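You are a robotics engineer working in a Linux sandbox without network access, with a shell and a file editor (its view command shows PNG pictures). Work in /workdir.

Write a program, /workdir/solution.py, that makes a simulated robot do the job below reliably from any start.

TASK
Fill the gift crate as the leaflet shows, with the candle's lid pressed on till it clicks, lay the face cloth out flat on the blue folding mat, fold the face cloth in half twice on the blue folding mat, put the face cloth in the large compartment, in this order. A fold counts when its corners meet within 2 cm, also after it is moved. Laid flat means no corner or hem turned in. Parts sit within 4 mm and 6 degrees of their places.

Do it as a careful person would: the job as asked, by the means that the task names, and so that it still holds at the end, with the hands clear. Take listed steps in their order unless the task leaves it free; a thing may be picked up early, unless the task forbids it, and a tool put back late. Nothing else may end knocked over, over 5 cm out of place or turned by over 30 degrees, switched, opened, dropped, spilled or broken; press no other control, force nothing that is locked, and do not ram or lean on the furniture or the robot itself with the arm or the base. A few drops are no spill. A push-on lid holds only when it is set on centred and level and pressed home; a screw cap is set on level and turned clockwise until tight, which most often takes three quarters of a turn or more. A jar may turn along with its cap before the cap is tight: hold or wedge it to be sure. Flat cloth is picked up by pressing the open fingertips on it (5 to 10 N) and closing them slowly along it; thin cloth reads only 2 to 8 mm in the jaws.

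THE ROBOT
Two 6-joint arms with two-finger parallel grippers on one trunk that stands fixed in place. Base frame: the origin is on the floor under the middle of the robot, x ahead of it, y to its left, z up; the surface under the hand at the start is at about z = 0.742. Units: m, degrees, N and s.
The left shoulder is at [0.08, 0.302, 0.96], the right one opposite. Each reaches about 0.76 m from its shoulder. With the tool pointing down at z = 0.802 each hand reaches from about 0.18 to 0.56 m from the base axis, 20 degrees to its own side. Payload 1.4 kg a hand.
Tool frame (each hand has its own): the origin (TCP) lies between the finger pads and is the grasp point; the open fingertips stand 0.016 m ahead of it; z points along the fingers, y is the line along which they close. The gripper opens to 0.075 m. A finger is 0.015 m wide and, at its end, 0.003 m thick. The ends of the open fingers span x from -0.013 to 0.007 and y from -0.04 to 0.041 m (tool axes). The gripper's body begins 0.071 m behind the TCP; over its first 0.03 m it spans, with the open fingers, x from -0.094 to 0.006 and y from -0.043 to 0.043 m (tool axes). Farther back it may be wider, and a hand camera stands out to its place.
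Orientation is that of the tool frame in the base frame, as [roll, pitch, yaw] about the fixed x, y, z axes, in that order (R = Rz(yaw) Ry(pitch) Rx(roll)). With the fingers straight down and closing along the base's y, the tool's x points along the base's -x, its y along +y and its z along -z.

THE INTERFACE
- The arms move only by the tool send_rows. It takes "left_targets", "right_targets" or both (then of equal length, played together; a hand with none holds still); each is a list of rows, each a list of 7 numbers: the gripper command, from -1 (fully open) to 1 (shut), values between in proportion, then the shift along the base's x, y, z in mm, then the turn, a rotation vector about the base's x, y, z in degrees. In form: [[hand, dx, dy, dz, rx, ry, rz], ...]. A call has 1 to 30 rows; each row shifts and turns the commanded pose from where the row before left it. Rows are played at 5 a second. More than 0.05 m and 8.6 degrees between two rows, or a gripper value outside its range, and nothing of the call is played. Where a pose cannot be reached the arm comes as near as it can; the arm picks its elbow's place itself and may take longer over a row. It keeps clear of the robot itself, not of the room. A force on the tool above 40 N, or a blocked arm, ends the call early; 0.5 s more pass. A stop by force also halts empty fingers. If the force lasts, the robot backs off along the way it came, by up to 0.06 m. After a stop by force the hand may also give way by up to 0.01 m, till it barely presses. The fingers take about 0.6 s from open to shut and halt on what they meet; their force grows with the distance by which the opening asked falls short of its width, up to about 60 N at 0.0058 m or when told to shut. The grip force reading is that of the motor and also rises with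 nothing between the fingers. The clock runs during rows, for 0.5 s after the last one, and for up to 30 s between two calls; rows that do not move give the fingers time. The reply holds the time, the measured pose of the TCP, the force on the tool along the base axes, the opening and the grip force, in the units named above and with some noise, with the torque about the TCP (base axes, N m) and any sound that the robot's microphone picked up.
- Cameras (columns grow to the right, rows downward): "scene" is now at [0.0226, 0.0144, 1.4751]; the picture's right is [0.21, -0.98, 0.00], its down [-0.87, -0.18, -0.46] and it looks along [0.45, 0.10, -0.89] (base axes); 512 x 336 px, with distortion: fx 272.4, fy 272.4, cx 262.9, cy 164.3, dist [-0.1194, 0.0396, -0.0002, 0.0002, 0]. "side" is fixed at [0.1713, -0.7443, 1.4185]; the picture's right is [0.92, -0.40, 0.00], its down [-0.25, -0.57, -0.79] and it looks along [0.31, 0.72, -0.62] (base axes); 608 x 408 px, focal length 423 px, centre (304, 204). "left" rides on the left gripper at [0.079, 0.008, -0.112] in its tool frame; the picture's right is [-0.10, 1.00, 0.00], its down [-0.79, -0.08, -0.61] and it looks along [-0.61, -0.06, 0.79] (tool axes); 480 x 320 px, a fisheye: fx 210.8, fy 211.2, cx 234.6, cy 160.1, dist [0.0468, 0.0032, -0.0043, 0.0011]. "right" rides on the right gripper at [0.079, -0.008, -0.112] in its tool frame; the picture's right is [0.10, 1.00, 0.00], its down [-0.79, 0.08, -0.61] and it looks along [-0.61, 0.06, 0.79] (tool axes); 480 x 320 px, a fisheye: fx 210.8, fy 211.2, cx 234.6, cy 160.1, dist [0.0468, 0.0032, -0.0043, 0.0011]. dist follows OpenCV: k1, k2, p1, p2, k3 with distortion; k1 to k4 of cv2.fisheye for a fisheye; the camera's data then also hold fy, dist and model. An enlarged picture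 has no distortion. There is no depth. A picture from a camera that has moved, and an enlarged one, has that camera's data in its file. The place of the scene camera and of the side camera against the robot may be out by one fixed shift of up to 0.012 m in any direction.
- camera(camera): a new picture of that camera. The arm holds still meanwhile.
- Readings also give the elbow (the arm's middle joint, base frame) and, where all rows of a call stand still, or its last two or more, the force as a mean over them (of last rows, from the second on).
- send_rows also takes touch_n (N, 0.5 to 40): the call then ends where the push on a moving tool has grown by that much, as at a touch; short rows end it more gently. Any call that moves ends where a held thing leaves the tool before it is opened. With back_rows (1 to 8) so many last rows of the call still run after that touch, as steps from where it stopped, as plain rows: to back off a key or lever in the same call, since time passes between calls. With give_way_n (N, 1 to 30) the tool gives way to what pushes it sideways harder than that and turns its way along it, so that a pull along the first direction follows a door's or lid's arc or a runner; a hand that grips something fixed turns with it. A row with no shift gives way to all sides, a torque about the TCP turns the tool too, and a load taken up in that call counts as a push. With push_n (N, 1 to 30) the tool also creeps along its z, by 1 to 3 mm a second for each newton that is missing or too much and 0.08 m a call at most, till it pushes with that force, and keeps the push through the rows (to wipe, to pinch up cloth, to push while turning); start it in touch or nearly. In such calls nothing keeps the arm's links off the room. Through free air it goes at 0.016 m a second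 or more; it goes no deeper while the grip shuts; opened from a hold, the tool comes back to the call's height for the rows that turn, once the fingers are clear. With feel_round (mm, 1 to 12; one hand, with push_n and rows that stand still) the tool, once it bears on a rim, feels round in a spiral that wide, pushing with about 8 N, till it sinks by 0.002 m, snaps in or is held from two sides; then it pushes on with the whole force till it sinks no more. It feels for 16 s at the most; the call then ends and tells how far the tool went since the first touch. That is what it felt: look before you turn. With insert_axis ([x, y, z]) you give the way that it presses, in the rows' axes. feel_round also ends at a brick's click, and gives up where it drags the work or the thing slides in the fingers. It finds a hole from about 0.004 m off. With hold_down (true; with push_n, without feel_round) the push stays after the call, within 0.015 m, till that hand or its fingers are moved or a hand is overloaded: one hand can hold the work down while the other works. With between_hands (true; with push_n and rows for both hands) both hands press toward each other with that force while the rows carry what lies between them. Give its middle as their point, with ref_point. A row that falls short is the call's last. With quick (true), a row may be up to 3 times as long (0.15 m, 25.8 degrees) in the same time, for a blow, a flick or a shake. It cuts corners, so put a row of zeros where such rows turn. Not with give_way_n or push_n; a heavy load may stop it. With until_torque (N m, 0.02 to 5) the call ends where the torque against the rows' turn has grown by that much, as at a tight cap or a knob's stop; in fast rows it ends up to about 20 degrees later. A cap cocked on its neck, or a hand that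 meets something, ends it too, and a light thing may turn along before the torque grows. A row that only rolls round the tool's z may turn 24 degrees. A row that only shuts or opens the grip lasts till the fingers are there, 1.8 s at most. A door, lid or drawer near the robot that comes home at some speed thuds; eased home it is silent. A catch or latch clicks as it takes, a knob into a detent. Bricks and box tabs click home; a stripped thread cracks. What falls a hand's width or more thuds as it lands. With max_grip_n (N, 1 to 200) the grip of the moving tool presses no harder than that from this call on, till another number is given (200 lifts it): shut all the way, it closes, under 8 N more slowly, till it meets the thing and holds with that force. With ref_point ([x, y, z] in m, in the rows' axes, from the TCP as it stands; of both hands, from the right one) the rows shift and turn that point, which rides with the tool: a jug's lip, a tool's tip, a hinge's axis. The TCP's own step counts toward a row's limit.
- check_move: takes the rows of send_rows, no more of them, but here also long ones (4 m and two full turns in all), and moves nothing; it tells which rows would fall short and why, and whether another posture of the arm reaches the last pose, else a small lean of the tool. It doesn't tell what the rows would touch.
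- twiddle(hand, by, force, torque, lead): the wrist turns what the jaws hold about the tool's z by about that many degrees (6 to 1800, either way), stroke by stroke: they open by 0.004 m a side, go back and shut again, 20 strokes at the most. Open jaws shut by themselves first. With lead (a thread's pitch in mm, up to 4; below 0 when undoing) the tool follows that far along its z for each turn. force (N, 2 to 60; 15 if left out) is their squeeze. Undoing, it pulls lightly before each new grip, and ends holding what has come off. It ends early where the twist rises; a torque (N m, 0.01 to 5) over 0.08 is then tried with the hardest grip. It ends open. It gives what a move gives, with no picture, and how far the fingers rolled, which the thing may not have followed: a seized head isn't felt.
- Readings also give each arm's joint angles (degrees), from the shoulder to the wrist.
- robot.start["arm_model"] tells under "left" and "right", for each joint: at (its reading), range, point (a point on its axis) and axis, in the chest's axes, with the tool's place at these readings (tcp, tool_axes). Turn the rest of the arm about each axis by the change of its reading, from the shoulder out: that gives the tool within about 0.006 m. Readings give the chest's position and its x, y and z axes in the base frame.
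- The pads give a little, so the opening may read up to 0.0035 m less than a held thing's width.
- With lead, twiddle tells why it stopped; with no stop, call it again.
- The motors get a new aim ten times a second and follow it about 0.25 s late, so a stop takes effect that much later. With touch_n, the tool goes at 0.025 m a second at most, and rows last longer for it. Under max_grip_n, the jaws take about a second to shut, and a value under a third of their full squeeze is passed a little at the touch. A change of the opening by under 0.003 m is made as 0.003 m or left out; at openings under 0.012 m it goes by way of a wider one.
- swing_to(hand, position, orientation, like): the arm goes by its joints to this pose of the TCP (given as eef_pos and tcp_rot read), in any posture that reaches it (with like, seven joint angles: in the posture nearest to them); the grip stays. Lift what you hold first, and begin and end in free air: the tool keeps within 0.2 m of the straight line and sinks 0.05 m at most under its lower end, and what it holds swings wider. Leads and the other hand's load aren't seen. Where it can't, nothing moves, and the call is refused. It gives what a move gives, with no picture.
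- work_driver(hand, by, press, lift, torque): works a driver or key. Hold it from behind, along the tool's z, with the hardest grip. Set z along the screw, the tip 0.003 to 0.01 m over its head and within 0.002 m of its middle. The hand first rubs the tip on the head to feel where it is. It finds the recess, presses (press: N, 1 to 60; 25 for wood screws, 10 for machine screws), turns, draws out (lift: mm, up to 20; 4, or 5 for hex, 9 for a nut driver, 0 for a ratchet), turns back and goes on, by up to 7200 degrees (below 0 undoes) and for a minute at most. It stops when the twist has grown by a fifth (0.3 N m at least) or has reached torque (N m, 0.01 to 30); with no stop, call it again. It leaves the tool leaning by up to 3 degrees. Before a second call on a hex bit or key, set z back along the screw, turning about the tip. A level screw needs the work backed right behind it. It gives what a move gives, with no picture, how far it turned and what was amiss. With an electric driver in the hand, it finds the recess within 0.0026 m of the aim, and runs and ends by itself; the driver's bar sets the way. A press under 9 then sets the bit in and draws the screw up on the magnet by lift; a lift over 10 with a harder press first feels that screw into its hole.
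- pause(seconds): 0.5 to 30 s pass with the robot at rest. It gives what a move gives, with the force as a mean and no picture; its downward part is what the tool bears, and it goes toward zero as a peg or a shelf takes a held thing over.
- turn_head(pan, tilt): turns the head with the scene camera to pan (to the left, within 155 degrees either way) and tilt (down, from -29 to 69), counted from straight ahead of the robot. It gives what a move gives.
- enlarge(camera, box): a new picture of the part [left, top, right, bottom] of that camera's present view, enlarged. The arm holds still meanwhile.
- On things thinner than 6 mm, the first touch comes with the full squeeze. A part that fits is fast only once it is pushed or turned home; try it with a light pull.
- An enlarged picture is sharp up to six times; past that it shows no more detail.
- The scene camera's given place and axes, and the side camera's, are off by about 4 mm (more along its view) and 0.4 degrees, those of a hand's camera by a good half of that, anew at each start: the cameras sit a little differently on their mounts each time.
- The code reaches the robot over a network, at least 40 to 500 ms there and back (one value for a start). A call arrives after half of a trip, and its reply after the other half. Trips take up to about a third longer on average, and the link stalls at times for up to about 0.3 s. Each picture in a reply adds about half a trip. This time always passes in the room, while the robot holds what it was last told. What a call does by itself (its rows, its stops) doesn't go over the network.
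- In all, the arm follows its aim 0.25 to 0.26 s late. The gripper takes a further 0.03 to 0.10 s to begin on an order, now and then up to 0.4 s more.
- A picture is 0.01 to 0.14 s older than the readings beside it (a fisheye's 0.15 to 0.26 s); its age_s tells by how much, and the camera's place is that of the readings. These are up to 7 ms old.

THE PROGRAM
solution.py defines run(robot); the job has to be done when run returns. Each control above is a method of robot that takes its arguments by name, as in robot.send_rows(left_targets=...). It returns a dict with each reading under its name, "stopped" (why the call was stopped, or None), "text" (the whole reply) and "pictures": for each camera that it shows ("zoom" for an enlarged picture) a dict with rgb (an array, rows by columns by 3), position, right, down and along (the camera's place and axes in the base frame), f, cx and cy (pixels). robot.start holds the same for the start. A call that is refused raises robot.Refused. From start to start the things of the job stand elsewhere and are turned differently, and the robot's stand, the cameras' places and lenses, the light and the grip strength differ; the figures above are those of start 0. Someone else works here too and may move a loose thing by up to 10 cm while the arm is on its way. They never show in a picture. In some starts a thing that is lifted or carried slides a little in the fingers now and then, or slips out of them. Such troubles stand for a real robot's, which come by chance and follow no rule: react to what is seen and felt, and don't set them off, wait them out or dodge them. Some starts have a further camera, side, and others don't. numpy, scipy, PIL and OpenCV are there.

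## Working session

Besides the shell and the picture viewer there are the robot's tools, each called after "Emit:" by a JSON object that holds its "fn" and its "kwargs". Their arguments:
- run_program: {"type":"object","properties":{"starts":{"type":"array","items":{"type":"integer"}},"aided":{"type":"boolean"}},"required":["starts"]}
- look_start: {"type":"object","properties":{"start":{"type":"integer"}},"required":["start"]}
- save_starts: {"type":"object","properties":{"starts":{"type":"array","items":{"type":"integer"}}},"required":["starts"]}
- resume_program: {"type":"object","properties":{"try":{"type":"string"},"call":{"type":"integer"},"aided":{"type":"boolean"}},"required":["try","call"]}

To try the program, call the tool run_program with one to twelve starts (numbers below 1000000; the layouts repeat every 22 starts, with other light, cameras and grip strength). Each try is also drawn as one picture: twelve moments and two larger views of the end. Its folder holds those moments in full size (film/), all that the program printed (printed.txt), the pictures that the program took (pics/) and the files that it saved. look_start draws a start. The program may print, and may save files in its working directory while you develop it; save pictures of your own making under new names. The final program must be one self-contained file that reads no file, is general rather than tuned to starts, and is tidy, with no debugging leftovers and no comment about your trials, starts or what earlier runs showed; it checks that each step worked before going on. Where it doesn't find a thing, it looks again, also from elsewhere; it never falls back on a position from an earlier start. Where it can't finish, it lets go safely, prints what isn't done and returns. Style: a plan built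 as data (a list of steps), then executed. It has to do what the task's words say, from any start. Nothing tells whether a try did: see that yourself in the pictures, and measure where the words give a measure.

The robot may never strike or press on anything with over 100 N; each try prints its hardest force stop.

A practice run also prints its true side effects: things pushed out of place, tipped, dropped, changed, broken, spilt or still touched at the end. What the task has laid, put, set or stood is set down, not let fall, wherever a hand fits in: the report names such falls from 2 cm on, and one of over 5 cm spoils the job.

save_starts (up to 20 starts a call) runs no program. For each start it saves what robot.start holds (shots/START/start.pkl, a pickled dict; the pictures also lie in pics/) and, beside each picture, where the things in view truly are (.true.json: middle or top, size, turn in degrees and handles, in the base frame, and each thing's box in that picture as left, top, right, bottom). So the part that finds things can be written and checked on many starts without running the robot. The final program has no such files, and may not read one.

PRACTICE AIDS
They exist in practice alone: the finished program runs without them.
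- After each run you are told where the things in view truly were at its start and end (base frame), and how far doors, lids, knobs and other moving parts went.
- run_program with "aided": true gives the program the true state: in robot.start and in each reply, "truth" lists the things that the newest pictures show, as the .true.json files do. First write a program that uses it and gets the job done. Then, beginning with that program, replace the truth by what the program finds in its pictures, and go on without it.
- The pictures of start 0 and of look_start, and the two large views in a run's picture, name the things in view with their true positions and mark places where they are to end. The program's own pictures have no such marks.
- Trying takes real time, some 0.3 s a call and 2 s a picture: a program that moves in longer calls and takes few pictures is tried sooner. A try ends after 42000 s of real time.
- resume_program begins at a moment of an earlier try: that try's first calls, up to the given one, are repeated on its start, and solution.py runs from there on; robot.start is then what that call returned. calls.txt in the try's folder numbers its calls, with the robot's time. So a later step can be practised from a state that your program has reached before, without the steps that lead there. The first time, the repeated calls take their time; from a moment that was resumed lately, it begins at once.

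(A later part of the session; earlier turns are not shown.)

```bash
cd /workdir; wc src/*.py dev/*.py; cat src/a_geom.py src/d_rig.py
```

```text
   207    869   7350 src/a_geom.py
   242   1245  10634 src/b_view.py
   287   1893  14756 src/c_parts.py
   242   1234  11425 src/d_rig.py
   226   1613  11422 src/e_plan.py
   158    867   7895 src/f_bench.py
   295   1819  15711 src/g_crate.py
    12     43    912 dev/appr.py
    53    149   2655 dev/base.py
    67    160   4394 dev/cal0.py
    40    133   2146 dev/cal1.py
    94    345   5805 dev/cl.py
    18     69   1184 dev/col.py
    42    157   2452 dev/data.py
    34    140   2164 dev/dry.py
     8     24    374 dev/ed.py
   103    327   6504 dev/exp1.py
    99    361   6739 dev/exp2.py
    60    212   4347 dev/instr.py
    26     79   1058 dev/job.py
    22     72   1355 dev/kp.py
    18     90   1245 dev/kp2.py
    12     36    658 dev/lag.py
    23     98   1577 dev/lag2.py
    12     56    839 dev/lag3.py
    22     70   1347 dev/lag4.py
    15     55    781 dev/lay.py
    33     94   2033 dev/meas.py
    14     48    716 dev/mkstate.py
    59    222   3514 dev/mock.py
    10     38    535 dev/mont.py
    11     51    511 dev/mv.py
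    71    251   3571 dev/rig.py
    21     66   1203 dev/show.py
    38    156   2093 dev/tr.py
    15     42    667 dev/x.py
    15     42    667 dev/x_crate.py
  2724  13226 143239 total
"""Packs the bath gift crate as its leaflet shows, then spreads, folds and stows the face cloth.

The grid of the folding mat is the common frame: the head camera and both arms are calibrated
against it, and all poses below are in that frame (close to the base frame), in metres.
"""
from dataclasses import dataclass, field

import cv2
import numpy as np
from scipy import ndimage
from scipy.spatial import cKDTree

cv2.setNumThreads(1)

HANDS = ("left", "right")
SIDE = {"left": 1.0, "right": -1.0}
EX, EY, UP = np.eye(3)


class Failed(Exception):
    """A step did not work."""


# ---------------------------------------------------------------- poses

def rotation(vector):
    return cv2.Rodrigues(np.asarray(vector, float))[0]


def rotvec(matrix):
    return cv2.Rodrigues(np.ascontiguousarray(matrix))[0].ravel()


def about(axis, degrees):
    return rotation(np.radians(degrees) * np.asarray(axis, float))


def norm(vector):
    return np.sqrt(np.einsum("...i,...i", vector, vector))


def dot(a, b):
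    return (a * b).sum(-1)


def unit(vector):
    vector = np.asarray(vector, float)
    return vector / (norm(vector)[..., None] + 1e-12)


def wrap(angle, period=360.0):
    return (angle + period / 2) % period - period / 2


def bearing(vector):
    return np.degrees(np.arctan2(vector[1], vector[0]))


def direction(degrees):
    return np.array([np.cos(np.radians(degrees)), np.sin(np.radians(degrees)), 0.0])


def at_height(point, z):
    return np.array([point[0], point[1], z])


def orthonormal(matrix):
    u, _, vt = np.linalg.svd(matrix)
    return u @ vt


def attitude(heading, tilt=0.0, roll=0.0):
    """Tool axes with the fingers down, then tilted toward the heading and rolled about themselves."""
    return about(UP, heading) @ about(EY, -tilt) @ np.diag([-1.0, 1.0, -1.0]) @ about(UP, roll)


class Pose:
    """A rigid placement, or an array of them. pose @ pose chains two, pose(points) places points."""

    def __init__(self, p=(0, 0, 0), R=None):
        self.p = np.array(p, float)
        self.R = np.eye(3) if R is None else R

    def __matmul__(self, other):
        return Pose((self.R @ other.p[..., None])[..., 0] + self.p, self.R @ other.R)

    def __call__(self, points):
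        return np.asarray(points, float) @ self.R.swapaxes(-1, -2) + (self.p[:, None] if self.p.ndim > 1 else self.p)

    def __getitem__(self, index):
        return Pose(self.p[index], self.R[index])

    def inv(self):
        return Pose(-self.R.T @ self.p, self.R.T)

    def local(self, points):
        return (np.asarray(points, float) - self.p) @ self.R

    def shifted(self, offset):
        return Pose(self.p + offset, self.R)

    def raised(self, height):
        return self.shifted(UP * height)

    def at_height(self, z):
        return Pose(at_height(self.p, z), self.R)

    def nudged(self, twist):
        """Moved by a shift and a rotation vector, both in its own axes."""
        return Pose(self(twist[:3]), self.R @ rotation(twist[3:6]))

    def twist_to(self, other):
        return np.r_[self.local(other.p), rotvec(self.R.T @ other.R)]

    def toward(self, other, share):
        return self.nudged(share * self.twist_to(other))

    def angle_to(self, other):
        return np.degrees(norm(rotvec(self.R.T @ other.R)))

    @property
    def yaw(self):
        return bearing(self.R[:, 0])

    @property
    def lean(self):
        return np.degrees(np.arccos(np.clip(self.R[2, 2], -1, 1)))


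def level(point, yaw=0.0):
    return Pose(point, about(UP, yaw))


def stack(poses):
    return Pose([pose.p for pose in poses], np.array([pose.R for pose in poses]))


# ---------------------------------------------------------------- arm kinematics

class Chain:
    """Closed-form kinematics of one arm (yaw, three pitches, wrist yaw, roll), from its arm model.

    Joint values are in radians, counted from the posture in which the model was given.
    """

    def __init__(self, model, chest):
        used = [i for i, axis in enumerate(model["axis"]) if norm(axis) > 0.5]
        self.axes = unit(np.array(model["axis"])[used])
        self.points = np.array(model["point"])[used] + chest
        self.tool = Pose(np.array(model["tcp"]) + chest, orthonormal(np.array(model["tool_axes"]).T))
        self.limits = np.radians(np.array(model["range"])[used] - np.array(model["at"])[used, None])
        self.base = self.points[0]
        self.side = unit(at_height(self.axes[1], 0))
        self.axes[1:4] = self.side
        self.axes[5] = self.tool.R[:, 2] * np.sign(self.axes[5] @ self.tool.R[:, 2])
        self.out = np.cross(self.side, UP)
        roll_axis = self.tool.R[:, 2]
        wrist = self.points[5] + roll_axis * ((self.points[4] - self.points[5]) @ roll_axis)
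        wrist -= self.side * ((wrist - self.base) @ self.side)
        self.points[4:] = wrist
        self.wrist = self.tool.local(wrist)
        flat = (self.points[1:5] - self.base) @ (UP + 1j * self.out)
        self.shoulder, self.links = flat[0], np.diff(flat)

    def frames(self, q):
        """The tool's pose, and a point and the direction of each joint's axis."""
        R, t = np.eye(3), np.zeros(3)
        points, axes = np.empty((6, 3)), np.empty((6, 3))
        for i in range(6):
            points[i], axes[i] = R @ self.points[i] + t, R @ self.axes[i]
            R = R @ rotation(self.axes[i] * q[i])
            t = points[i] - R @ self.points[i]
        return Pose(t, R) @ self.tool, points, axes

    def forward(self, q):
        return self.frames(q)[0]

    def inverse(self, pose, zeros=0.0):
        """Joint values for the poses, and the least margin in degrees to a limit or a straight elbow."""
        wrist = pose.R @ self.wrist + pose.p - self.base
        out = unit(wrist * (1, 1, 0))
        side, plane, first_plane = np.cross(UP, out), UP + 1j * out, UP + 1j * self.out
        x, y, z = np.moveaxis(pose.R, -1, 0)
        x0, y0, z0 = self.tool.R.T
        pitch = np.angle(dot(z, plane) / (z0 @ first_plane))
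        span = dot(wrist, plane) - self.shoulder - self.links[2] * np.exp(1j * pitch)
        upper, fore = np.abs(self.links[:2])
        cosine = (abs(span) ** 2 - upper ** 2 - fore ** 2) / (2 * upper * fore)
        bend = np.arccos(np.clip(cosine, -1, 0.992))
        lift = np.angle(span) - np.angle(upper + fore * np.exp(1j * bend))
        shoulder = lift - np.angle(self.links[0])
        elbow = lift + bend - np.angle(self.links[1]) - shoulder
        hinge0 = self.axes[4]
        hinge = (np.conj((hinge0 @ first_plane) * np.exp(1j * pitch))[..., None] * plane).real
        q = np.stack([np.arctan2(out @ self.side, out @ self.out) * self.axes[0, 2],
                      shoulder, elbow, pitch - shoulder - elbow,
                      (np.arcsin(np.clip(dot(z, side), -1, 1)) - np.arcsin(z0 @ self.side))
                      * np.sign(np.cross(hinge0, z0) @ self.side),
                      np.angle((hinge0 @ (x0 + 1j * y0)) / dot(hinge, x + 1j * y)) * np.sign(self.axes[5] @ z0)], -1)
        q = q - zeros
        return q, np.minimum(self.margin(q), np.degrees(bend / 2 - 10 * np.maximum(cosine - 0.992, 0)) - 4)

    def margin(self, q):
        return np.degrees(np.minimum(q - self.limits[:, 0], self.limits[:, 1] - q).min(-1))

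    def clip(self, q):
        return np.clip(q, self.limits[:, 0] + 0.003, self.limits[:, 1] - 0.003)


# ---------------------------------------------------------------- the robot

FULL_OPENING = 0.075

# how far friction keeps each motor behind its command, and how far the play in its gears keeps the link behind that
FRICTION_LAG = np.radians([0.07, 0.3, 0.22, 0.62, 0.45, 0.55])
GEAR_PLAY = np.radians([0.14, 0.11, 0.06, 0.05, 0.10, 0.09])


def read_pose(reply, hand):
    roll, pitch, yaw = reply[hand + "_tcp_rot"]
    return Pose(reply[hand + "_eef_pos"], about(UP, yaw) @ about(EY, pitch) @ about(EX, roll))


class Arm:
    """One arm: its readings, its standing command, its load, and the map from readings to true poses.

    The map has zero errors of the joints, sag of the pitch joints under the hand's weight,
    a shift of the arm's base, and the seat of the hand camera.
    """

    PRIOR = np.r_[np.radians([0.7, 0.7, 0.7, 4, 1.5, 4]), 0.01, 0.01, 0.04,
                  [0.015] * 3, [0.004] * 3, np.radians([0.3] * 3)]
    USUAL = np.r_[np.zeros(8), 0.055, np.zeros(9)]

    def __init__(self, hand, start):
        self.hand = hand
        self.chain = Chain(start["arm_model"][hand], np.array(start["chest position"]))
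        self.update(start)
        self.sense = np.zeros(6, int)
        self.lags = np.outer([0, 1, -1], FRICTION_LAG)
        self.restart(self.reading, adrift=False)
        self.width = FULL_OPENING
        self.load = self.held = None
        self.lens = View(start["pictures"][hand])
        self.nominal_mount = self.reading.inv() @ self.lens.reported
        self.errors = self.USUAL.copy()
        self.sightings = []

    def update(self, reply):
        self.reading = read_pose(reply, self.hand)
        self.opening = reply[self.hand + "_opening"]
        self.force = np.array(reply.get(self.hand + "_mean force", reply[self.hand + "_wrist_force"]))

    def restart(self, command, adrift):
        """Takes the robot's standing command to be this pose; adrift, that is only roughly so."""
        self.command, self.adrift = command, adrift
        self.wanted = self.chain.inverse(command)[0] - self.sense * GEAR_PLAY

    def _bend(self, q, errors):
        pose, points, axes = self.chain.frames(q)
        levers = np.cross(axes[1:4], pose((-0.04, 0, -0.13)) - points[1:4]) @ -UP
        return errors[:6] + np.r_[0, errors[6:9] * (levers - (0.35, 0.25, 0.07)), 0, 0]

    def _true(self, q, errors):
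        return self.chain.forward(q + self._bend(q, errors)).shifted(errors[9:12])

    def pose_at(self, q):
        """The true pose of the tool at these joint angles."""
        return self._true(q, self.errors)

    def joints_for(self, pose):
        """Joint angles that bring the tool truly to the pose, or near it, and the margin left in degrees."""
        q, margin = self.chain.inverse(pose.shifted(-self.errors[9:12]), self.errors[:6])
        return self.chain.clip(q + self.errors[:6] - self._bend(q, self.errors)), margin

    def margin(self, poses):
        return self.chain.inverse(poses.shifted(-self.errors[9:12]), self.errors[:6])[1]

    @property
    def joints(self):
        return self.chain.inverse(self.reading)[0] - self.sense * GEAR_PLAY

    @property
    def lag(self):
        return self.chain.inverse(self.command)[0] - self.chain.inverse(self.reading)[0]

    @property
    def pose(self):
        return self.pose_at(self.joints)

    @property
    def aim(self):
        return self.pose_at(self.wanted)

    @property
    def camera(self):
        return self.pose @ self.nominal_mount.nudged(self.errors[12:])

    def learn(self, camera):
        """Refits the map with the camera's true pose at the present readings."""
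        self.sightings.append((self.joints, camera))
        noise = np.repeat([0.0004, np.radians(0.09)], 3)

        def misfit(errors):
            back = self.nominal_mount.nudged(errors[12:]).inv()
            return np.concatenate([self._true(q, errors).twist_to(seen @ back) / noise for q, seen in self.sightings])

        self.errors = solve(misfit, self.PRIOR, self.errors, spread=6.0, rounds=3, usual=self.USUAL)

    def commands_for(self, poses):
        """Commands that take the tool through the true poses: each joint's leads it by its friction and play."""
        commands, reached = [], self.joints
        for pose in poses:
            self.wanted = self.joints_for(pose)[0]
            step = self.wanted - reached
            moving = (step * self.sense > 0) | (np.abs(step) > 0.2 * (FRICTION_LAG + GEAR_PLAY))
            self.sense = np.where(moving, np.sign(step), self.sense).astype(int)
            reached = np.where(moving, self.wanted, reached)
            lead = self.lags[self.sense, range(6)] + self.sense * GEAR_PLAY
            commands.append(self.chain.forward(self.chain.clip(self.wanted + lead)))
        return commands


class Rig:
    """Moves the arms to true poses and takes pictures with known camera poses."""

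    def __init__(self, robot):
        self.robot = robot
        self.arms = {hand: Arm(hand, robot.start) for hand in HANDS}
        self.head = View(robot.start["pictures"]["scene"])
        self.head_seat = Pose()
        self.reply = robot.start
        self.clicked = False
        self.gains = dict.fromkeys(("scene",) + HANDS, 1.0)

    def call(self, control, **arguments):
        try:
            reply = getattr(self.robot, control)(**arguments)
        except self.robot.Refused as refusal:
            raise Failed(f"the robot refused {control}: {refusal}") from None
        if "left_eef_pos" in reply:
            self.reply = reply
            self.clicked |= "click" in reply["text"]
            for arm in self.arms.values():
                arm.update(reply)
        return reply

    def turn_head(self, pan, tilt):
        self.call("turn_head", pan=float(pan), tilt=float(tilt))
        self.head = self.look("scene")
        return self.head

    def balance(self, camera, view, table_points):
        gains = view.white_balance(table_points)
        view.tint(gains)
        self.gains[camera] = self.gains[camera] * gains

    def place_camera(self, camera, view):
        view.pose = view.reported @ self.head_seat if camera == "scene" else self.arms[camera].camera
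        return view

    def look(self, camera, at=None, margin=0.0):
        """A picture of the camera's whole view, or an enlarged one of the points `at` with a margin."""
        arm = self.arms.get(camera)
        if at is None:
            picture = self.call("camera", camera=camera)["pictures"][camera]
        else:
            lens, at = self.place_camera(camera, arm.lens if arm else self.head), np.atleast_2d(at)
            pixels, pad = lens.project(at), (margin * lens.focal[0] / norm(at - lens.pose.p))[:, None]
            low = np.clip((pixels - pad).min(0), 0, lens.size - 30)
            high = np.clip((pixels + pad).max(0), low + 30, lens.size)
            picture = self.call("enlarge", camera=camera, box=[int(x) for x in (*low, *high)])["pictures"]["zoom"]
        view = View(picture, self.gains[camera])
        if arm:
            arm.reading = view.reported @ arm.nominal_mount.inv()
        return self.place_camera(camera, view)

    def play(self, commands, rest=0, widths=None, **options):
        """Sends each hand through a list of motor poses, its jaws going evenly to `widths`, then rests some rows.

        Returns why it stopped early, if it did.
        """
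        rows = {}
        for hand, poses in commands.items():
            arm = self.arms[hand]
            ramp = np.linspace(arm.width, (widths or {}).get(hand, arm.width), len(poses) + 1)[1:]
            arm.width = (widths or {}).get(hand, arm.width)
            grips = np.clip(1 - 2 * np.r_[ramp, [arm.width] * rest] / FULL_OPENING, -1, 1)
            steps = [np.r_[(b.p - a.p) * 1000, np.degrees(rotvec(b.R @ a.R.T))]
                     for a, b in zip([arm.command] + poses, poses)] + [np.zeros(6)] * rest
            rows[hand + "_targets"] = np.c_[grips, steps]
        pieces = 1 + np.max([(norm(r[:, 1:4]) / 49, norm(r[:, 4:]) / 8.5) for r in rows.values()], (0, 1)).astype(int)
        rows = {key: np.repeat(np.c_[r[:, 0], r[:, 1:] / pieces[:, None]], pieces, 0).tolist() for key, r in rows.items()}
        for first in range(0, pieces.sum(), 30):
            reply = self.call("send_rows", **{key: r[first:first + 30] for key, r in rows.items()}, **options)
            stopped = reply["stopped"] or ("out of reach" if "out of reach" in reply["text"] else None)
            if stopped or "push_n" in options:
                for hand in commands:
                    self.arms[hand].restart(self.arms[hand].reading, adrift=True)
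                return stopped
        for hand, poses in commands.items():
            if poses:
                self.arms[hand].command = poses[-1]
        return None

    def move(self, paths, speed=0.23, ease=0, rows=1, **options):
        """Moves the hands together through their lists of true poses; returns why it stopped early, if it did.

        The end is drawn out over `ease` more rows, since joints that stop at speed swing past their aim and stick.
        """
        paths = {hand: [self.arms[hand].aim] + (path if isinstance(path, list) else [path])
                 for hand, path in paths.items()}
        poses = {hand: path[:1] for hand, path in paths.items()}
        for leg in range(1, max(len(path) for path in paths.values())):
            ends = {hand: (path[min(leg - 1, len(path) - 1)], path[min(leg, len(path) - 1)])
                    for hand, path in paths.items()}
            count = int(np.ceil(max(max(norm(b.p - a.p) / (0.2 * speed), a.angle_to(b) / 8, rows)
                                    for a, b in ends.values())))
            for hand, (a, b) in ends.items():
                poses[hand] += [a.toward(b, i / count) for i in range(1, count + 1)]
        for way in poses.values() if ease else ():
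            end = way[-1]
            for i in range(max(1, len(way) - 3), len(way)):
                way[i] = way[i - 1].toward(way[i], 0.7)
            way += [end.toward(way[-1], (i / ease) ** 2.5) for i in reversed(range(ease))]
        return self.play({hand: self.arms[hand].commands_for(way[1:]) for hand, way in poses.items()}, **options)

    def come_to_rest(self, arm):
        """In free air, waits for the joints to catch up, and notes how far friction keeps them behind."""
        if (np.abs(arm.lag) > FRICTION_LAG + 0.025).any():
            self.call("pause", seconds=0.7)
        arm.lags[arm.sense, range(6)] += 0.25 * np.clip(arm.lag - arm.lags[arm.sense, range(6)], -0.003, 0.003)

    def guide(self, arm, path, speed=0.1, **options):
        """Moves one hand, which must not be stopped on its way."""
        stopped = self.move({arm.hand: path}, speed, **options)
        if stopped:
            raise Failed(f"the {arm.hand} hand was stopped: {stopped}")

    def take_bearings(self, arm):
        """In free air, fixes a standing command that a stop or a push has left unknown."""
        if arm.adrift:
            hand, before = arm.hand, self.reply
            self.call("swing_to", hand=hand, position=before[hand + "_eef_pos"], orientation=before[hand + "_tcp_rot"],
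                      like=before[hand + "_joint angles"])
            arm.restart(read_pose(before, hand), adrift=False)

    def grip(self, widths, rows=1, **options):
        return self.play({hand: [] for hand in widths}, rows, widths, **options)
```

```bash
cd /workdir; cat src/e_plan.py src/f_bench.py
```

```text
# ---------------------------------------------------------------- planning

TIP = np.array([0.003, 0.0, 0.0145])

# sections of a finger in the tool's axes, in millimetres: z, front x, back x, thickness
FINGER = ((14.5, 6, -3, 2.5), (9, 7, -8.5, 4), (4, 7, -13, 5), (-3, 7, -20, 6), (-11, 7, -27, 8),
          (-20, 9, -36, 11), (-30, 11, -46, 17), (-40, 14, -60, 24), (-55, 18, -88, 31))


def hand_balls(hand):
    """Balls that cover the shut hand: their centres, their radii, and how they move as the jaws open."""
    balls = [(x, side * thick / 2, z, thick / 2, side / 2) for z, front, back, thick in FINGER
             for x in np.linspace(back + thick / 2.5, front - thick / 2.5, 5) for side in (-1, 1)]
    balls += [(-44 + 40 * np.cos(angle), 38 * np.sin(angle), -81, 10, 0) for angle in np.arange(14) * np.pi / 7]
    balls += [(-44, 0, z, 34, 0) for z in (-105, -145, -185)] + [(x, 0, -126, 9, 0) for x in (10, 35, 60)]
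    balls += [(84, y - 8 * SIDE[hand], -124, 15, 0) for y in (-7, 7)]
    balls = np.array(balls, float)
    centres = balls[:, :3] / 1000
    return centres, balls[:, 3] / 1000 + 0.025 * np.maximum(norm(centres) - 0.03, 0), balls[:, 4:] * EY


HAND_BALLS = {hand: hand_balls(hand) for hand in HANDS}


def gaps_to(things, points, radii):
    """How far each ball is from the nearest of the things, up to 0.03."""
    radii = np.broadcast_to(radii, points.shape[:-1])
    gaps = np.full(radii.shape, 0.03)
    for thing in things:
        near = (np.abs(thing.pose.local(points) - thing.middle) - thing.half).max(-1) < radii + 0.03
        gaps[near] = np.minimum(gaps[near], thing.distance(points[near]) - radii[near])
    return gaps


def hand_clearance(hand, poses, widths, things):
    """For each tool pose, the least gap of the fingers to the things, and of the rest of the hand also to the table."""
    centres, radii, opens = HAND_BALLS[hand]
    points = poses(centres + np.reshape(widths, (-1, 1, 1)) * opens)
    gaps, ends = gaps_to(things, points, radii), centres[:, 2] > -0.025
    return gaps[:, ends].min(1), np.minimum(gaps, points[..., 2] - radii - MAT_Z)[:, ~ends].min(1)


def awkwardness(arm, poses, widths, things, rise):
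    """A cost for each tool pose: infinite where the arm can't hold it and rise from it, or the hand has no room."""
    margin = np.minimum(arm.margin(poses), arm.margin(poses.raised(rise)))
    costs, fine = np.full(len(margin), np.inf), margin > 0.3
    if fine.any():
        poses = poses[fine]
        fingers, body = hand_clearance(arm.hand, poses, np.broadcast_to(widths, fine.shape)[fine], things)
        twist = np.abs(arm.chain.inverse(poses)[0] - arm.chain.limits.mean(1))[:, 4:].sum(1)
        costs[fine] = np.where((fingers > -0.001) & (body > -0.002), 0, np.inf) + 0.25 * twist ** 2 + (
            3 * np.exp(-margin[fine] / 4) + 4 * np.exp(-fingers / 0.002) + 6 * np.exp(-body / 0.006))
    return costs


def fingertips_at(point, heading, tilt, roll=0.0):
    """The tool's pose with the fingertips at the point, set forward so that the pads bear right above it."""
    axes = attitude(heading, tilt, roll)
    return Pose(point + 0.00019 * (tilt - 21) * direction(heading) - axes @ TIP, axes)


@dataclass
class Hold:
    """The tool's pose and tilt in a part's frame, the width between the jaws, and how much wider they may open."""
    tool: Pose
    tilt: float
    width: float
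    spare: float
    cost: float


def hold_at(point, heading, tilt, width, spare, cost):
    """A hold from lengths in millimetres."""
    return Hold(fingertips_at(np.array(point) / 1000, heading, tilt), tilt, width / 1000, spare / 1000,
                cost + ((tilt - 15) / 40) ** 2)


# where round parts may be taken: height of the fingertips, width there, and a cost for a poor grip
GRIPS = {"shower gel": ((70.5, 18.6, 0.6), (46, 28, 0), (36, 28, 0.3)),
         "lotion": ((70.5, 18.6, 0.6), (46, 28, 0), (36, 28, 0.3)),
         "lip balm": ((58, 18, 0.6), (50, 18, 0), (36, 18, 0.3)),
         "bath salts": ((53, 34, 0.8), (47, 34, 0), (34, 34, 0.3)),
         "candle": ((38, 35.2, 3), (28, 38, 0.6), (24, 38, 0)),
         "lid": ((6.5, 39.2, 1.5), (4, 39.2, 0))}

# where shut fingertips take hold of a part to slide it over the table, and how far it may be slid
HOOKS = {"crate": ([(-0.122, 0, 0.030)], 0.040),
         "insert": ([(x / 1000, 0, 0.020) for x, radius in HOLES.values() if radius > 12], 0.12),
         "lid": ([(0, 0, 0.011)], 0.09)}


def holds_of(part):
    """The ways to hold the part, and the turns that leave it looking the same."""
    tilts = range(-10, 71, 5)
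    if part.round:
        tilts = range(-60, 91, 10) if part.pose.lean > 45 else tilts
        holds = [hold_at((0, 0, z), 0, tilt, width, 16, cost) for z, width, cost in GRIPS[part.name] for tilt in tilts]
        return holds, range(0, 360, 10)
    if part.name == "divider":
        return [hold_at((x, 0, 34), 0, tilt, 6, 22, ((x + 35) / 15) ** 2)
                for x in range(-50, 41, 15) for tilt in range(-40, 51, 10)], (0, 180)
    webs = ((-56.4, 12, 1.5), (-8, 32, 0), (46.4, 11, 1))
    return ([hold_at((x, 0, 16), heading, tilt, width, 14, cost)
             for x, width, cost in webs for heading in (-90, 90) for tilt in range(0, 46, 5)]
            + [hold_at((x, 0, 12), heading, tilt, 52, 18, (x / 70) ** 2)
               for x in range(-75, 76, 25) for heading in (0, 180) for tilt in range(0, 56, 5)]), (0,)


@dataclass
class Carry:
    """One carry of a part: the arm, its hold, the tool's pose in the part's frame, and where the part goes."""
    arm: Arm
    hold: Hold
    grip: Pose
    place: Pose
    final: bool


class Planner:
    """Rates the ways to take and place one part among the other things."""

    def __init__(self, part, arms, things):
        self.part, self.arms, self.things = part, arms, things
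        self.holds, turns = holds_of(part)
        self.grips = (stack([level((0, 0, 0), turn) for turn in turns] * len(self.holds))
                      @ stack([hold.tool for hold in self.holds for _ in turns]))
        self.tilts = np.array([hold.tilt for hold in self.holds])
        self.widths, self.spares, self.costs = np.repeat(
            [(hold.width, hold.spare, hold.cost / 2) for hold in self.holds], len(turns), 0).T

    def rate(self, hand, pose, entry=None):
        """For each hold, the least cost and the grip that has it, with the part at the pose.

        A pose in a seat comes with the pose from which the part enters it.
        """
        arm, tools = self.arms[hand], pose @ self.grips
        if entry is None:
            costs = self.costs + awkwardness(arm, tools, self.widths + self.spares, self.things, 0.02)
        else:
            costs = (self.costs + awkwardness(arm, tools, self.widths + 0.004, self.things, 0)
                     + awkwardness(arm, entry @ self.grips, self.widths, self.things, 0.012))
        costs[np.abs(tools.R[:, 2, 1]) > 0.12] = np.inf
        costs = costs.reshape(len(self.holds), -1)
        return costs.min(1), self.grips[np.arange(len(costs)) * costs.shape[1] + costs.argmin(1)]

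    def cost_to_take(self, pose):
        return min(self.rate(hand, pose)[0].min() for hand in HANDS)

    def carry(self, goal, entry, tilts, stages):
        """The first carry on the cheapest way to the goal, or None.

        The part may be retaken at the stages; its last hold should be tilted within the given span.
        """
        poses = [self.part.pose] + stages
        rated = [{hand: self.rate(hand, pose) for hand in HANDS} for pose in poses]
        seat = self.rate("right", goal, entry)
        seat[0][:] += 2 * np.abs(self.tilts - np.clip(self.tilts, *tilts))
        best = [(np.inf, None)] * len(poses)
        for i in list(range(len(poses))) * 2 + [0]:
            ends = [(hand, poses[j], rated[j][hand], best[j][0] + 2)
                    for j in range(1, len(poses)) for hand in HANDS if j != i]
            for hand, pose, (costs, grips), onward in [("right", goal, seat, 0.0)] + ends:
                totals = rated[i][hand][0] + costs + onward
                k = totals.argmin()
                if totals[k] < best[i][0]:
                    grip = rated[i][hand][1][k]
                    place = pose @ grips[k] @ grip.inv()
                    best[i] = totals[k], Carry(self.arms[hand], self.holds[k], grip, place, pose is goal)
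        return best[0][1]


def trail(part, hook, shift):
    """The poses that the part slides through when its hook is drawn by the shift."""
    pose, inertia = part.pose, (part.half[0] ** 2 + part.half[1] ** 2) / 4
    for _ in range(12):
        lever = at_height(pose(hook) - pose.p, 0)
        turn = np.cross(lever, shift / 12) / (inertia + lever @ lever)
        pose = Pose(pose.p + shift / 12 + lever - rotation(turn) @ lever, rotation(turn) @ pose.R)
        yield pose


def plan_slide(part, arms, things, cost_at):
    """The arm, first tool pose and shift that slide the part to where cost_at is low; None if nothing is gained."""
    hooks, farthest = HOOKS.get(part.name, ([], 0))
    arm = min(arms.values(), key=lambda arm: norm(part.pose.p - arm.chain.base))
    room = min(0.006, gaps_to(things, part.pose(part.hull), 0).min())
    best, least = None, cost_at(part.pose) - 3
    for hook in hooks if least > 2 else []:
        out = bearing(part.pose(hook) - arm.chain.base)
        tools = stack([fingertips_at(part.pose(hook), out, tilt, roll)
                       for tilt in range(0, 66, 5) for roll in range(-90, 91, 45)])
        first = awkwardness(arm, tools, 0, things, 0.03)
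        for way in map(direction, out + np.arange(90, 271, 22.5) if first.min() < np.inf else []):
            for step, pose in enumerate(trail(part, hook, farthest * way), 1):
                if gaps_to(things, pose(part.hull), 0).min() < room:
                    break
                if step % 3 == 0:
                    shift = way * farthest * step / 12
                    costs = first + sum(awkwardness(arm, tools.shifted(shift * s), 0, things, 0) for s in (0.5, 1))
                    total = costs.min() / 6 + step / 12 + cost_at(pose)
                    if total < least:
                        best, least = (arm, tools[costs.argmin()], shift, pose), total
    return best


def plan_way(arm, target, things):
    """Tool poses, a row apart, of the lowest way to the target that keeps the hand and its load clear."""
    def between(a, b, stride):
        q_a, q_b = arm.joints_for(a)[0], arm.joints_for(b)[0]
        middle = arm.pose_at((q_a + q_b) / 2)
        length = max(max(norm(end.p - middle.p), end.angle_to(middle) / 175) for end in (a, b))
        return [arm.pose_at(q) for q in np.linspace(q_a, q_b, int(2 * length / stride + 1.95))]

    start, width = arm.aim, max(arm.opening, 0.06 * (arm.load is None))
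    for lift in np.arange(0, 0.2, 0.015):
        a, b = (end.at_height(max(end.p[2], min(start.p[2], target.p[2]) + lift)) for end in (start, target))
        poses = stack(between(a, b, 0.015))
        gap = np.min(hand_clearance(arm.hand, poses, width, things))
        if arm.load:
            points = poses(arm.held(arm.load.hull))
            gap = min(gap, gaps_to(things, points, 0.004).min(), points[..., 2].min() - MAT_Z)
        if gap > 0.014 and poses.p[:, 2].min() > MAT_Z + 0.025:
            break
    return [pose for ends in ((start, a), (a, b), (b, target)) for pose in between(*ends, 0.04)[1:]]


# ---------------------------------------------------------------- the workplace

PARKED = {hand: Pose((0.26, 0.50 * SIDE[hand], 0.95), attitude(0, 10)) for hand in HANDS}
HEAD_TILT = 54
SURE, LIKELY = 0.68, 0.5

# hand poses for calibration: offset from the mat's middle (y toward the hand's side), inward heading, tilt
CALIBRATION = (((-0.02, 0.16, 0.14), 40, 10), ((0.06, 0.16, 0.12), 0, 25), ((0.11, 0.16, 0.12), 35, 35),
               ((0.0, 0.15, 0.12), 95, 15), ((-0.07, 0.15, 0.12), 40, 25))


class Bench:
    """Knows what stands where on the table, and takes the hands about among it."""

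    def __init__(self, robot):
        self.rig = Rig(robot)
        self.arms = self.rig.arms
        self.parts = make_parts()
        self.fixtures = {"trunk": Part("trunk", "", [box((0, 168), 260, (700, 1000))], pose=Pose()),
                         "holder": Part("holder", "", [box(45, 25, (0, 17))]),
                         "leaflet": Part("leaflet", "white", [box(3, 210, (0, 300))]),
                         "heap": Part("heap", "cloth", [cylinder(90, (0, 35)), cylinder(60, (0, 55))])}
        self.mat = None

    def things(self, *but):
        return [thing for thing in (*self.parts.values(), *self.fixtures.values())
                if thing.pose is not None and thing not in but]

    def find_mat(self):
        """Finds the mat and fixes the head camera's seat by its grid. Returns points of bare table."""
        rig = self.rig
        rig.move(PARKED)
        table = CHART[100:350:10, 80:620:10].reshape(-1, 3) + TABLE_Z * UP
        for pan in (0, 15, -15):
            whole = rig.turn_head(pan, HEAD_TILT)
            rig.balance("scene", whole, table)
            rough = rough_mat(whole)
            if rough is None:
                continue
            view = rig.look("scene", rough([(x, y, 0) for x in (-0.18, 0.18) for y in (-0.19, 0.19)]))
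            camera = locate_camera(view, rough, 0.015, 1.5)
            if camera is not None:
                seen = view.reported @ camera.inv() @ rough
                self.mat = level(view.on_plane(view.project(seen.p), MAT_Z), seen.yaw)
                rig.head_seat = view.reported.inv() @ self.mat @ rough.inv() @ camera
                self.note_fixtures(rig.place_camera("scene", whole))
                return table[whole.lookup(shrink(whole.mask("table"), 5), whole.project(table))]
        raise Failed("the folding mat is not to be seen")

    def note_fixtures(self, view):
        foot = leaflet_foot(view, self.mat)
        self.fixtures["leaflet"].pose = foot and foot @ Pose(R=about(EY, 15))
        cloth = CHART[largest_blob(shrink(chart_of(view, view.mask("cloth"), TABLE_Z + 0.02), 5))]
        self.fixtures["heap"].pose = level(at_height(cloth.mean(0), TABLE_Z)) if len(cloth) else None

    def calibrate(self):
        """Ties the head camera and both arms to the mat's grid."""
        table = self.find_mat()
        for index, (offset, heading, tilt) in enumerate(CALIBRATION * 2):
            poses = {}
            for hand, arm in self.arms.items():
                pose = Pose(self.mat(np.multiply(offset, (1, SIDE[hand], 1 + index // 5 * 0.3))),
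                            attitude(-heading * SIDE[hand], tilt))
                nearer = stack([pose.shifted(-0.01 * step * EX) for step in range(20)])
                poses[hand] = nearer[np.argmax(arm.margin(nearer) > 5)]
            self.rig.move(poses, ease=4)
            for hand, arm in self.arms.items():
                view = self.rig.look(hand)
                if index == 0:
                    self.rig.balance(hand, view, table)
                camera = locate_camera(view, self.mat)
                if camera is not None:
                    arm.learn(camera)
            if index >= 4 and all(len(arm.sightings) >= 4 for arm in self.arms.values()):
                return
        raise Failed("the hand cameras can't make out the mat's grid")

    def travel(self, targets, widths=None, ease=0):
        """Takes the hands over everything to their targets; a hand with no target is parked."""
        paths = {}
        for hand, arm in self.arms.items():
            target = targets.get(hand, PARKED[hand])
            if hand in targets or norm(target.p - arm.aim.p) > 0.01:
                paths[hand] = plan_way(arm, target, self.things(arm.load))
        stopped = paths and self.rig.move(paths, ease=ease, widths=widths)
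        if stopped:
            raise Failed(f"a hand was stopped on its way: {stopped}")

    def hover(self, arm, pose, width=None):
        """Takes the hand to the pose and lets it come to rest there."""
        self.travel({arm.hand: pose}, {arm.hand: arm.width if width is None else width}, ease=4)
        self.rig.come_to_rest(arm)

    def settle(self, part, pose):
        """Notes the part's pose; what is seated in it goes along."""
        for other in self.parts.values():
            if other.seated_in is part:
                self.settle(other, pose @ part.pose.inv() @ other.pose)
        part.pose = pose

    def confirm(self, part, *poses, leeway=None):
        """Whether a close look from the head shows the part near one of the poses; if so, notes where it is."""
        view = self.rig.look("scene", poses[0](part.hull), 0.035)
        leeway = doubt(5, 1, 0, 0 if part.round and poses[0].lean < 45 else 4) if leeway is None else leeway
        sighting = best_of(track(view, part, pose, leeway, self.things()) for pose in poses)
        if sighting.quality > LIKELY:
            self.settle(part, sighting.pose)
        return sighting.quality > LIKELY

    def tiles(self):
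        return [self.rig.look("scene", self.mat([(0.12, y + 0.2, 0), (0.12, y - 0.2, 0), (0.36, y, 0.03), (-0.15, y, 0)]))
                for y in (0.38, 0, -0.38)]

    def outlooks(self):
        """Sets of pictures of the table: from the head, from the head turned to each side, and from the hands."""
        self.travel({})
        yield self.tiles()
        for hand, side in SIDE.items():
            self.travel({hand: Pose((0.36, 0.05 * side, 0.95), attitude(0, 20))})
            self.rig.turn_head(35 * side, HEAD_TILT)
            views = [self.rig.look("scene", (x, 0.58 * side, TABLE_Z), 0.16) for x in (0.35, 0.65)]
            self.rig.turn_head(0, HEAD_TILT)
            yield views
        for heading in (-25, 25):
            self.travel({hand: Pose((0.5, 0.3 * side, 0.93), attitude(heading * side, 10)) for hand, side in SIDE.items()})
            views = [self.rig.look(hand) for hand in HANDS]
            self.travel({})
            yield views

    def find(self, part):
        """Looks for the part where it was, then all over the table, standing or fallen."""
        self.travel({})
        if part.pose is not None and self.confirm(part, part.pose):
            return
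        for views in self.outlooks():
            for fallen in (False, True):
                sightings = [spot(view, part, self.things(), fallen) for view in views]
                for sighting in sorted(filter(None, sightings), key=lambda sighting: -sighting.quality):
                    if sighting.quality > LIKELY and self.confirm(part, sighting.pose):
                        return
        raise Failed(f"the {part.name} is not to be seen")

    def survey(self):
        """Brings the poses of the crate and the loose parts up to date, as far as they show from the head."""
        self.travel({})
        views = self.tiles()
        for part in self.parts.values():
            if part.seated_in:
                continue
            best = best_of(spot(view, part, self.things()) for view in views)
            if best and best.quality > SURE:
                self.settle(part, best.pose)
            elif part.pose is None:
                self.find(part)
            if part.name == "divider":
                self.fixtures["holder"].pose = part.pose.at_height(TABLE_Z)
```

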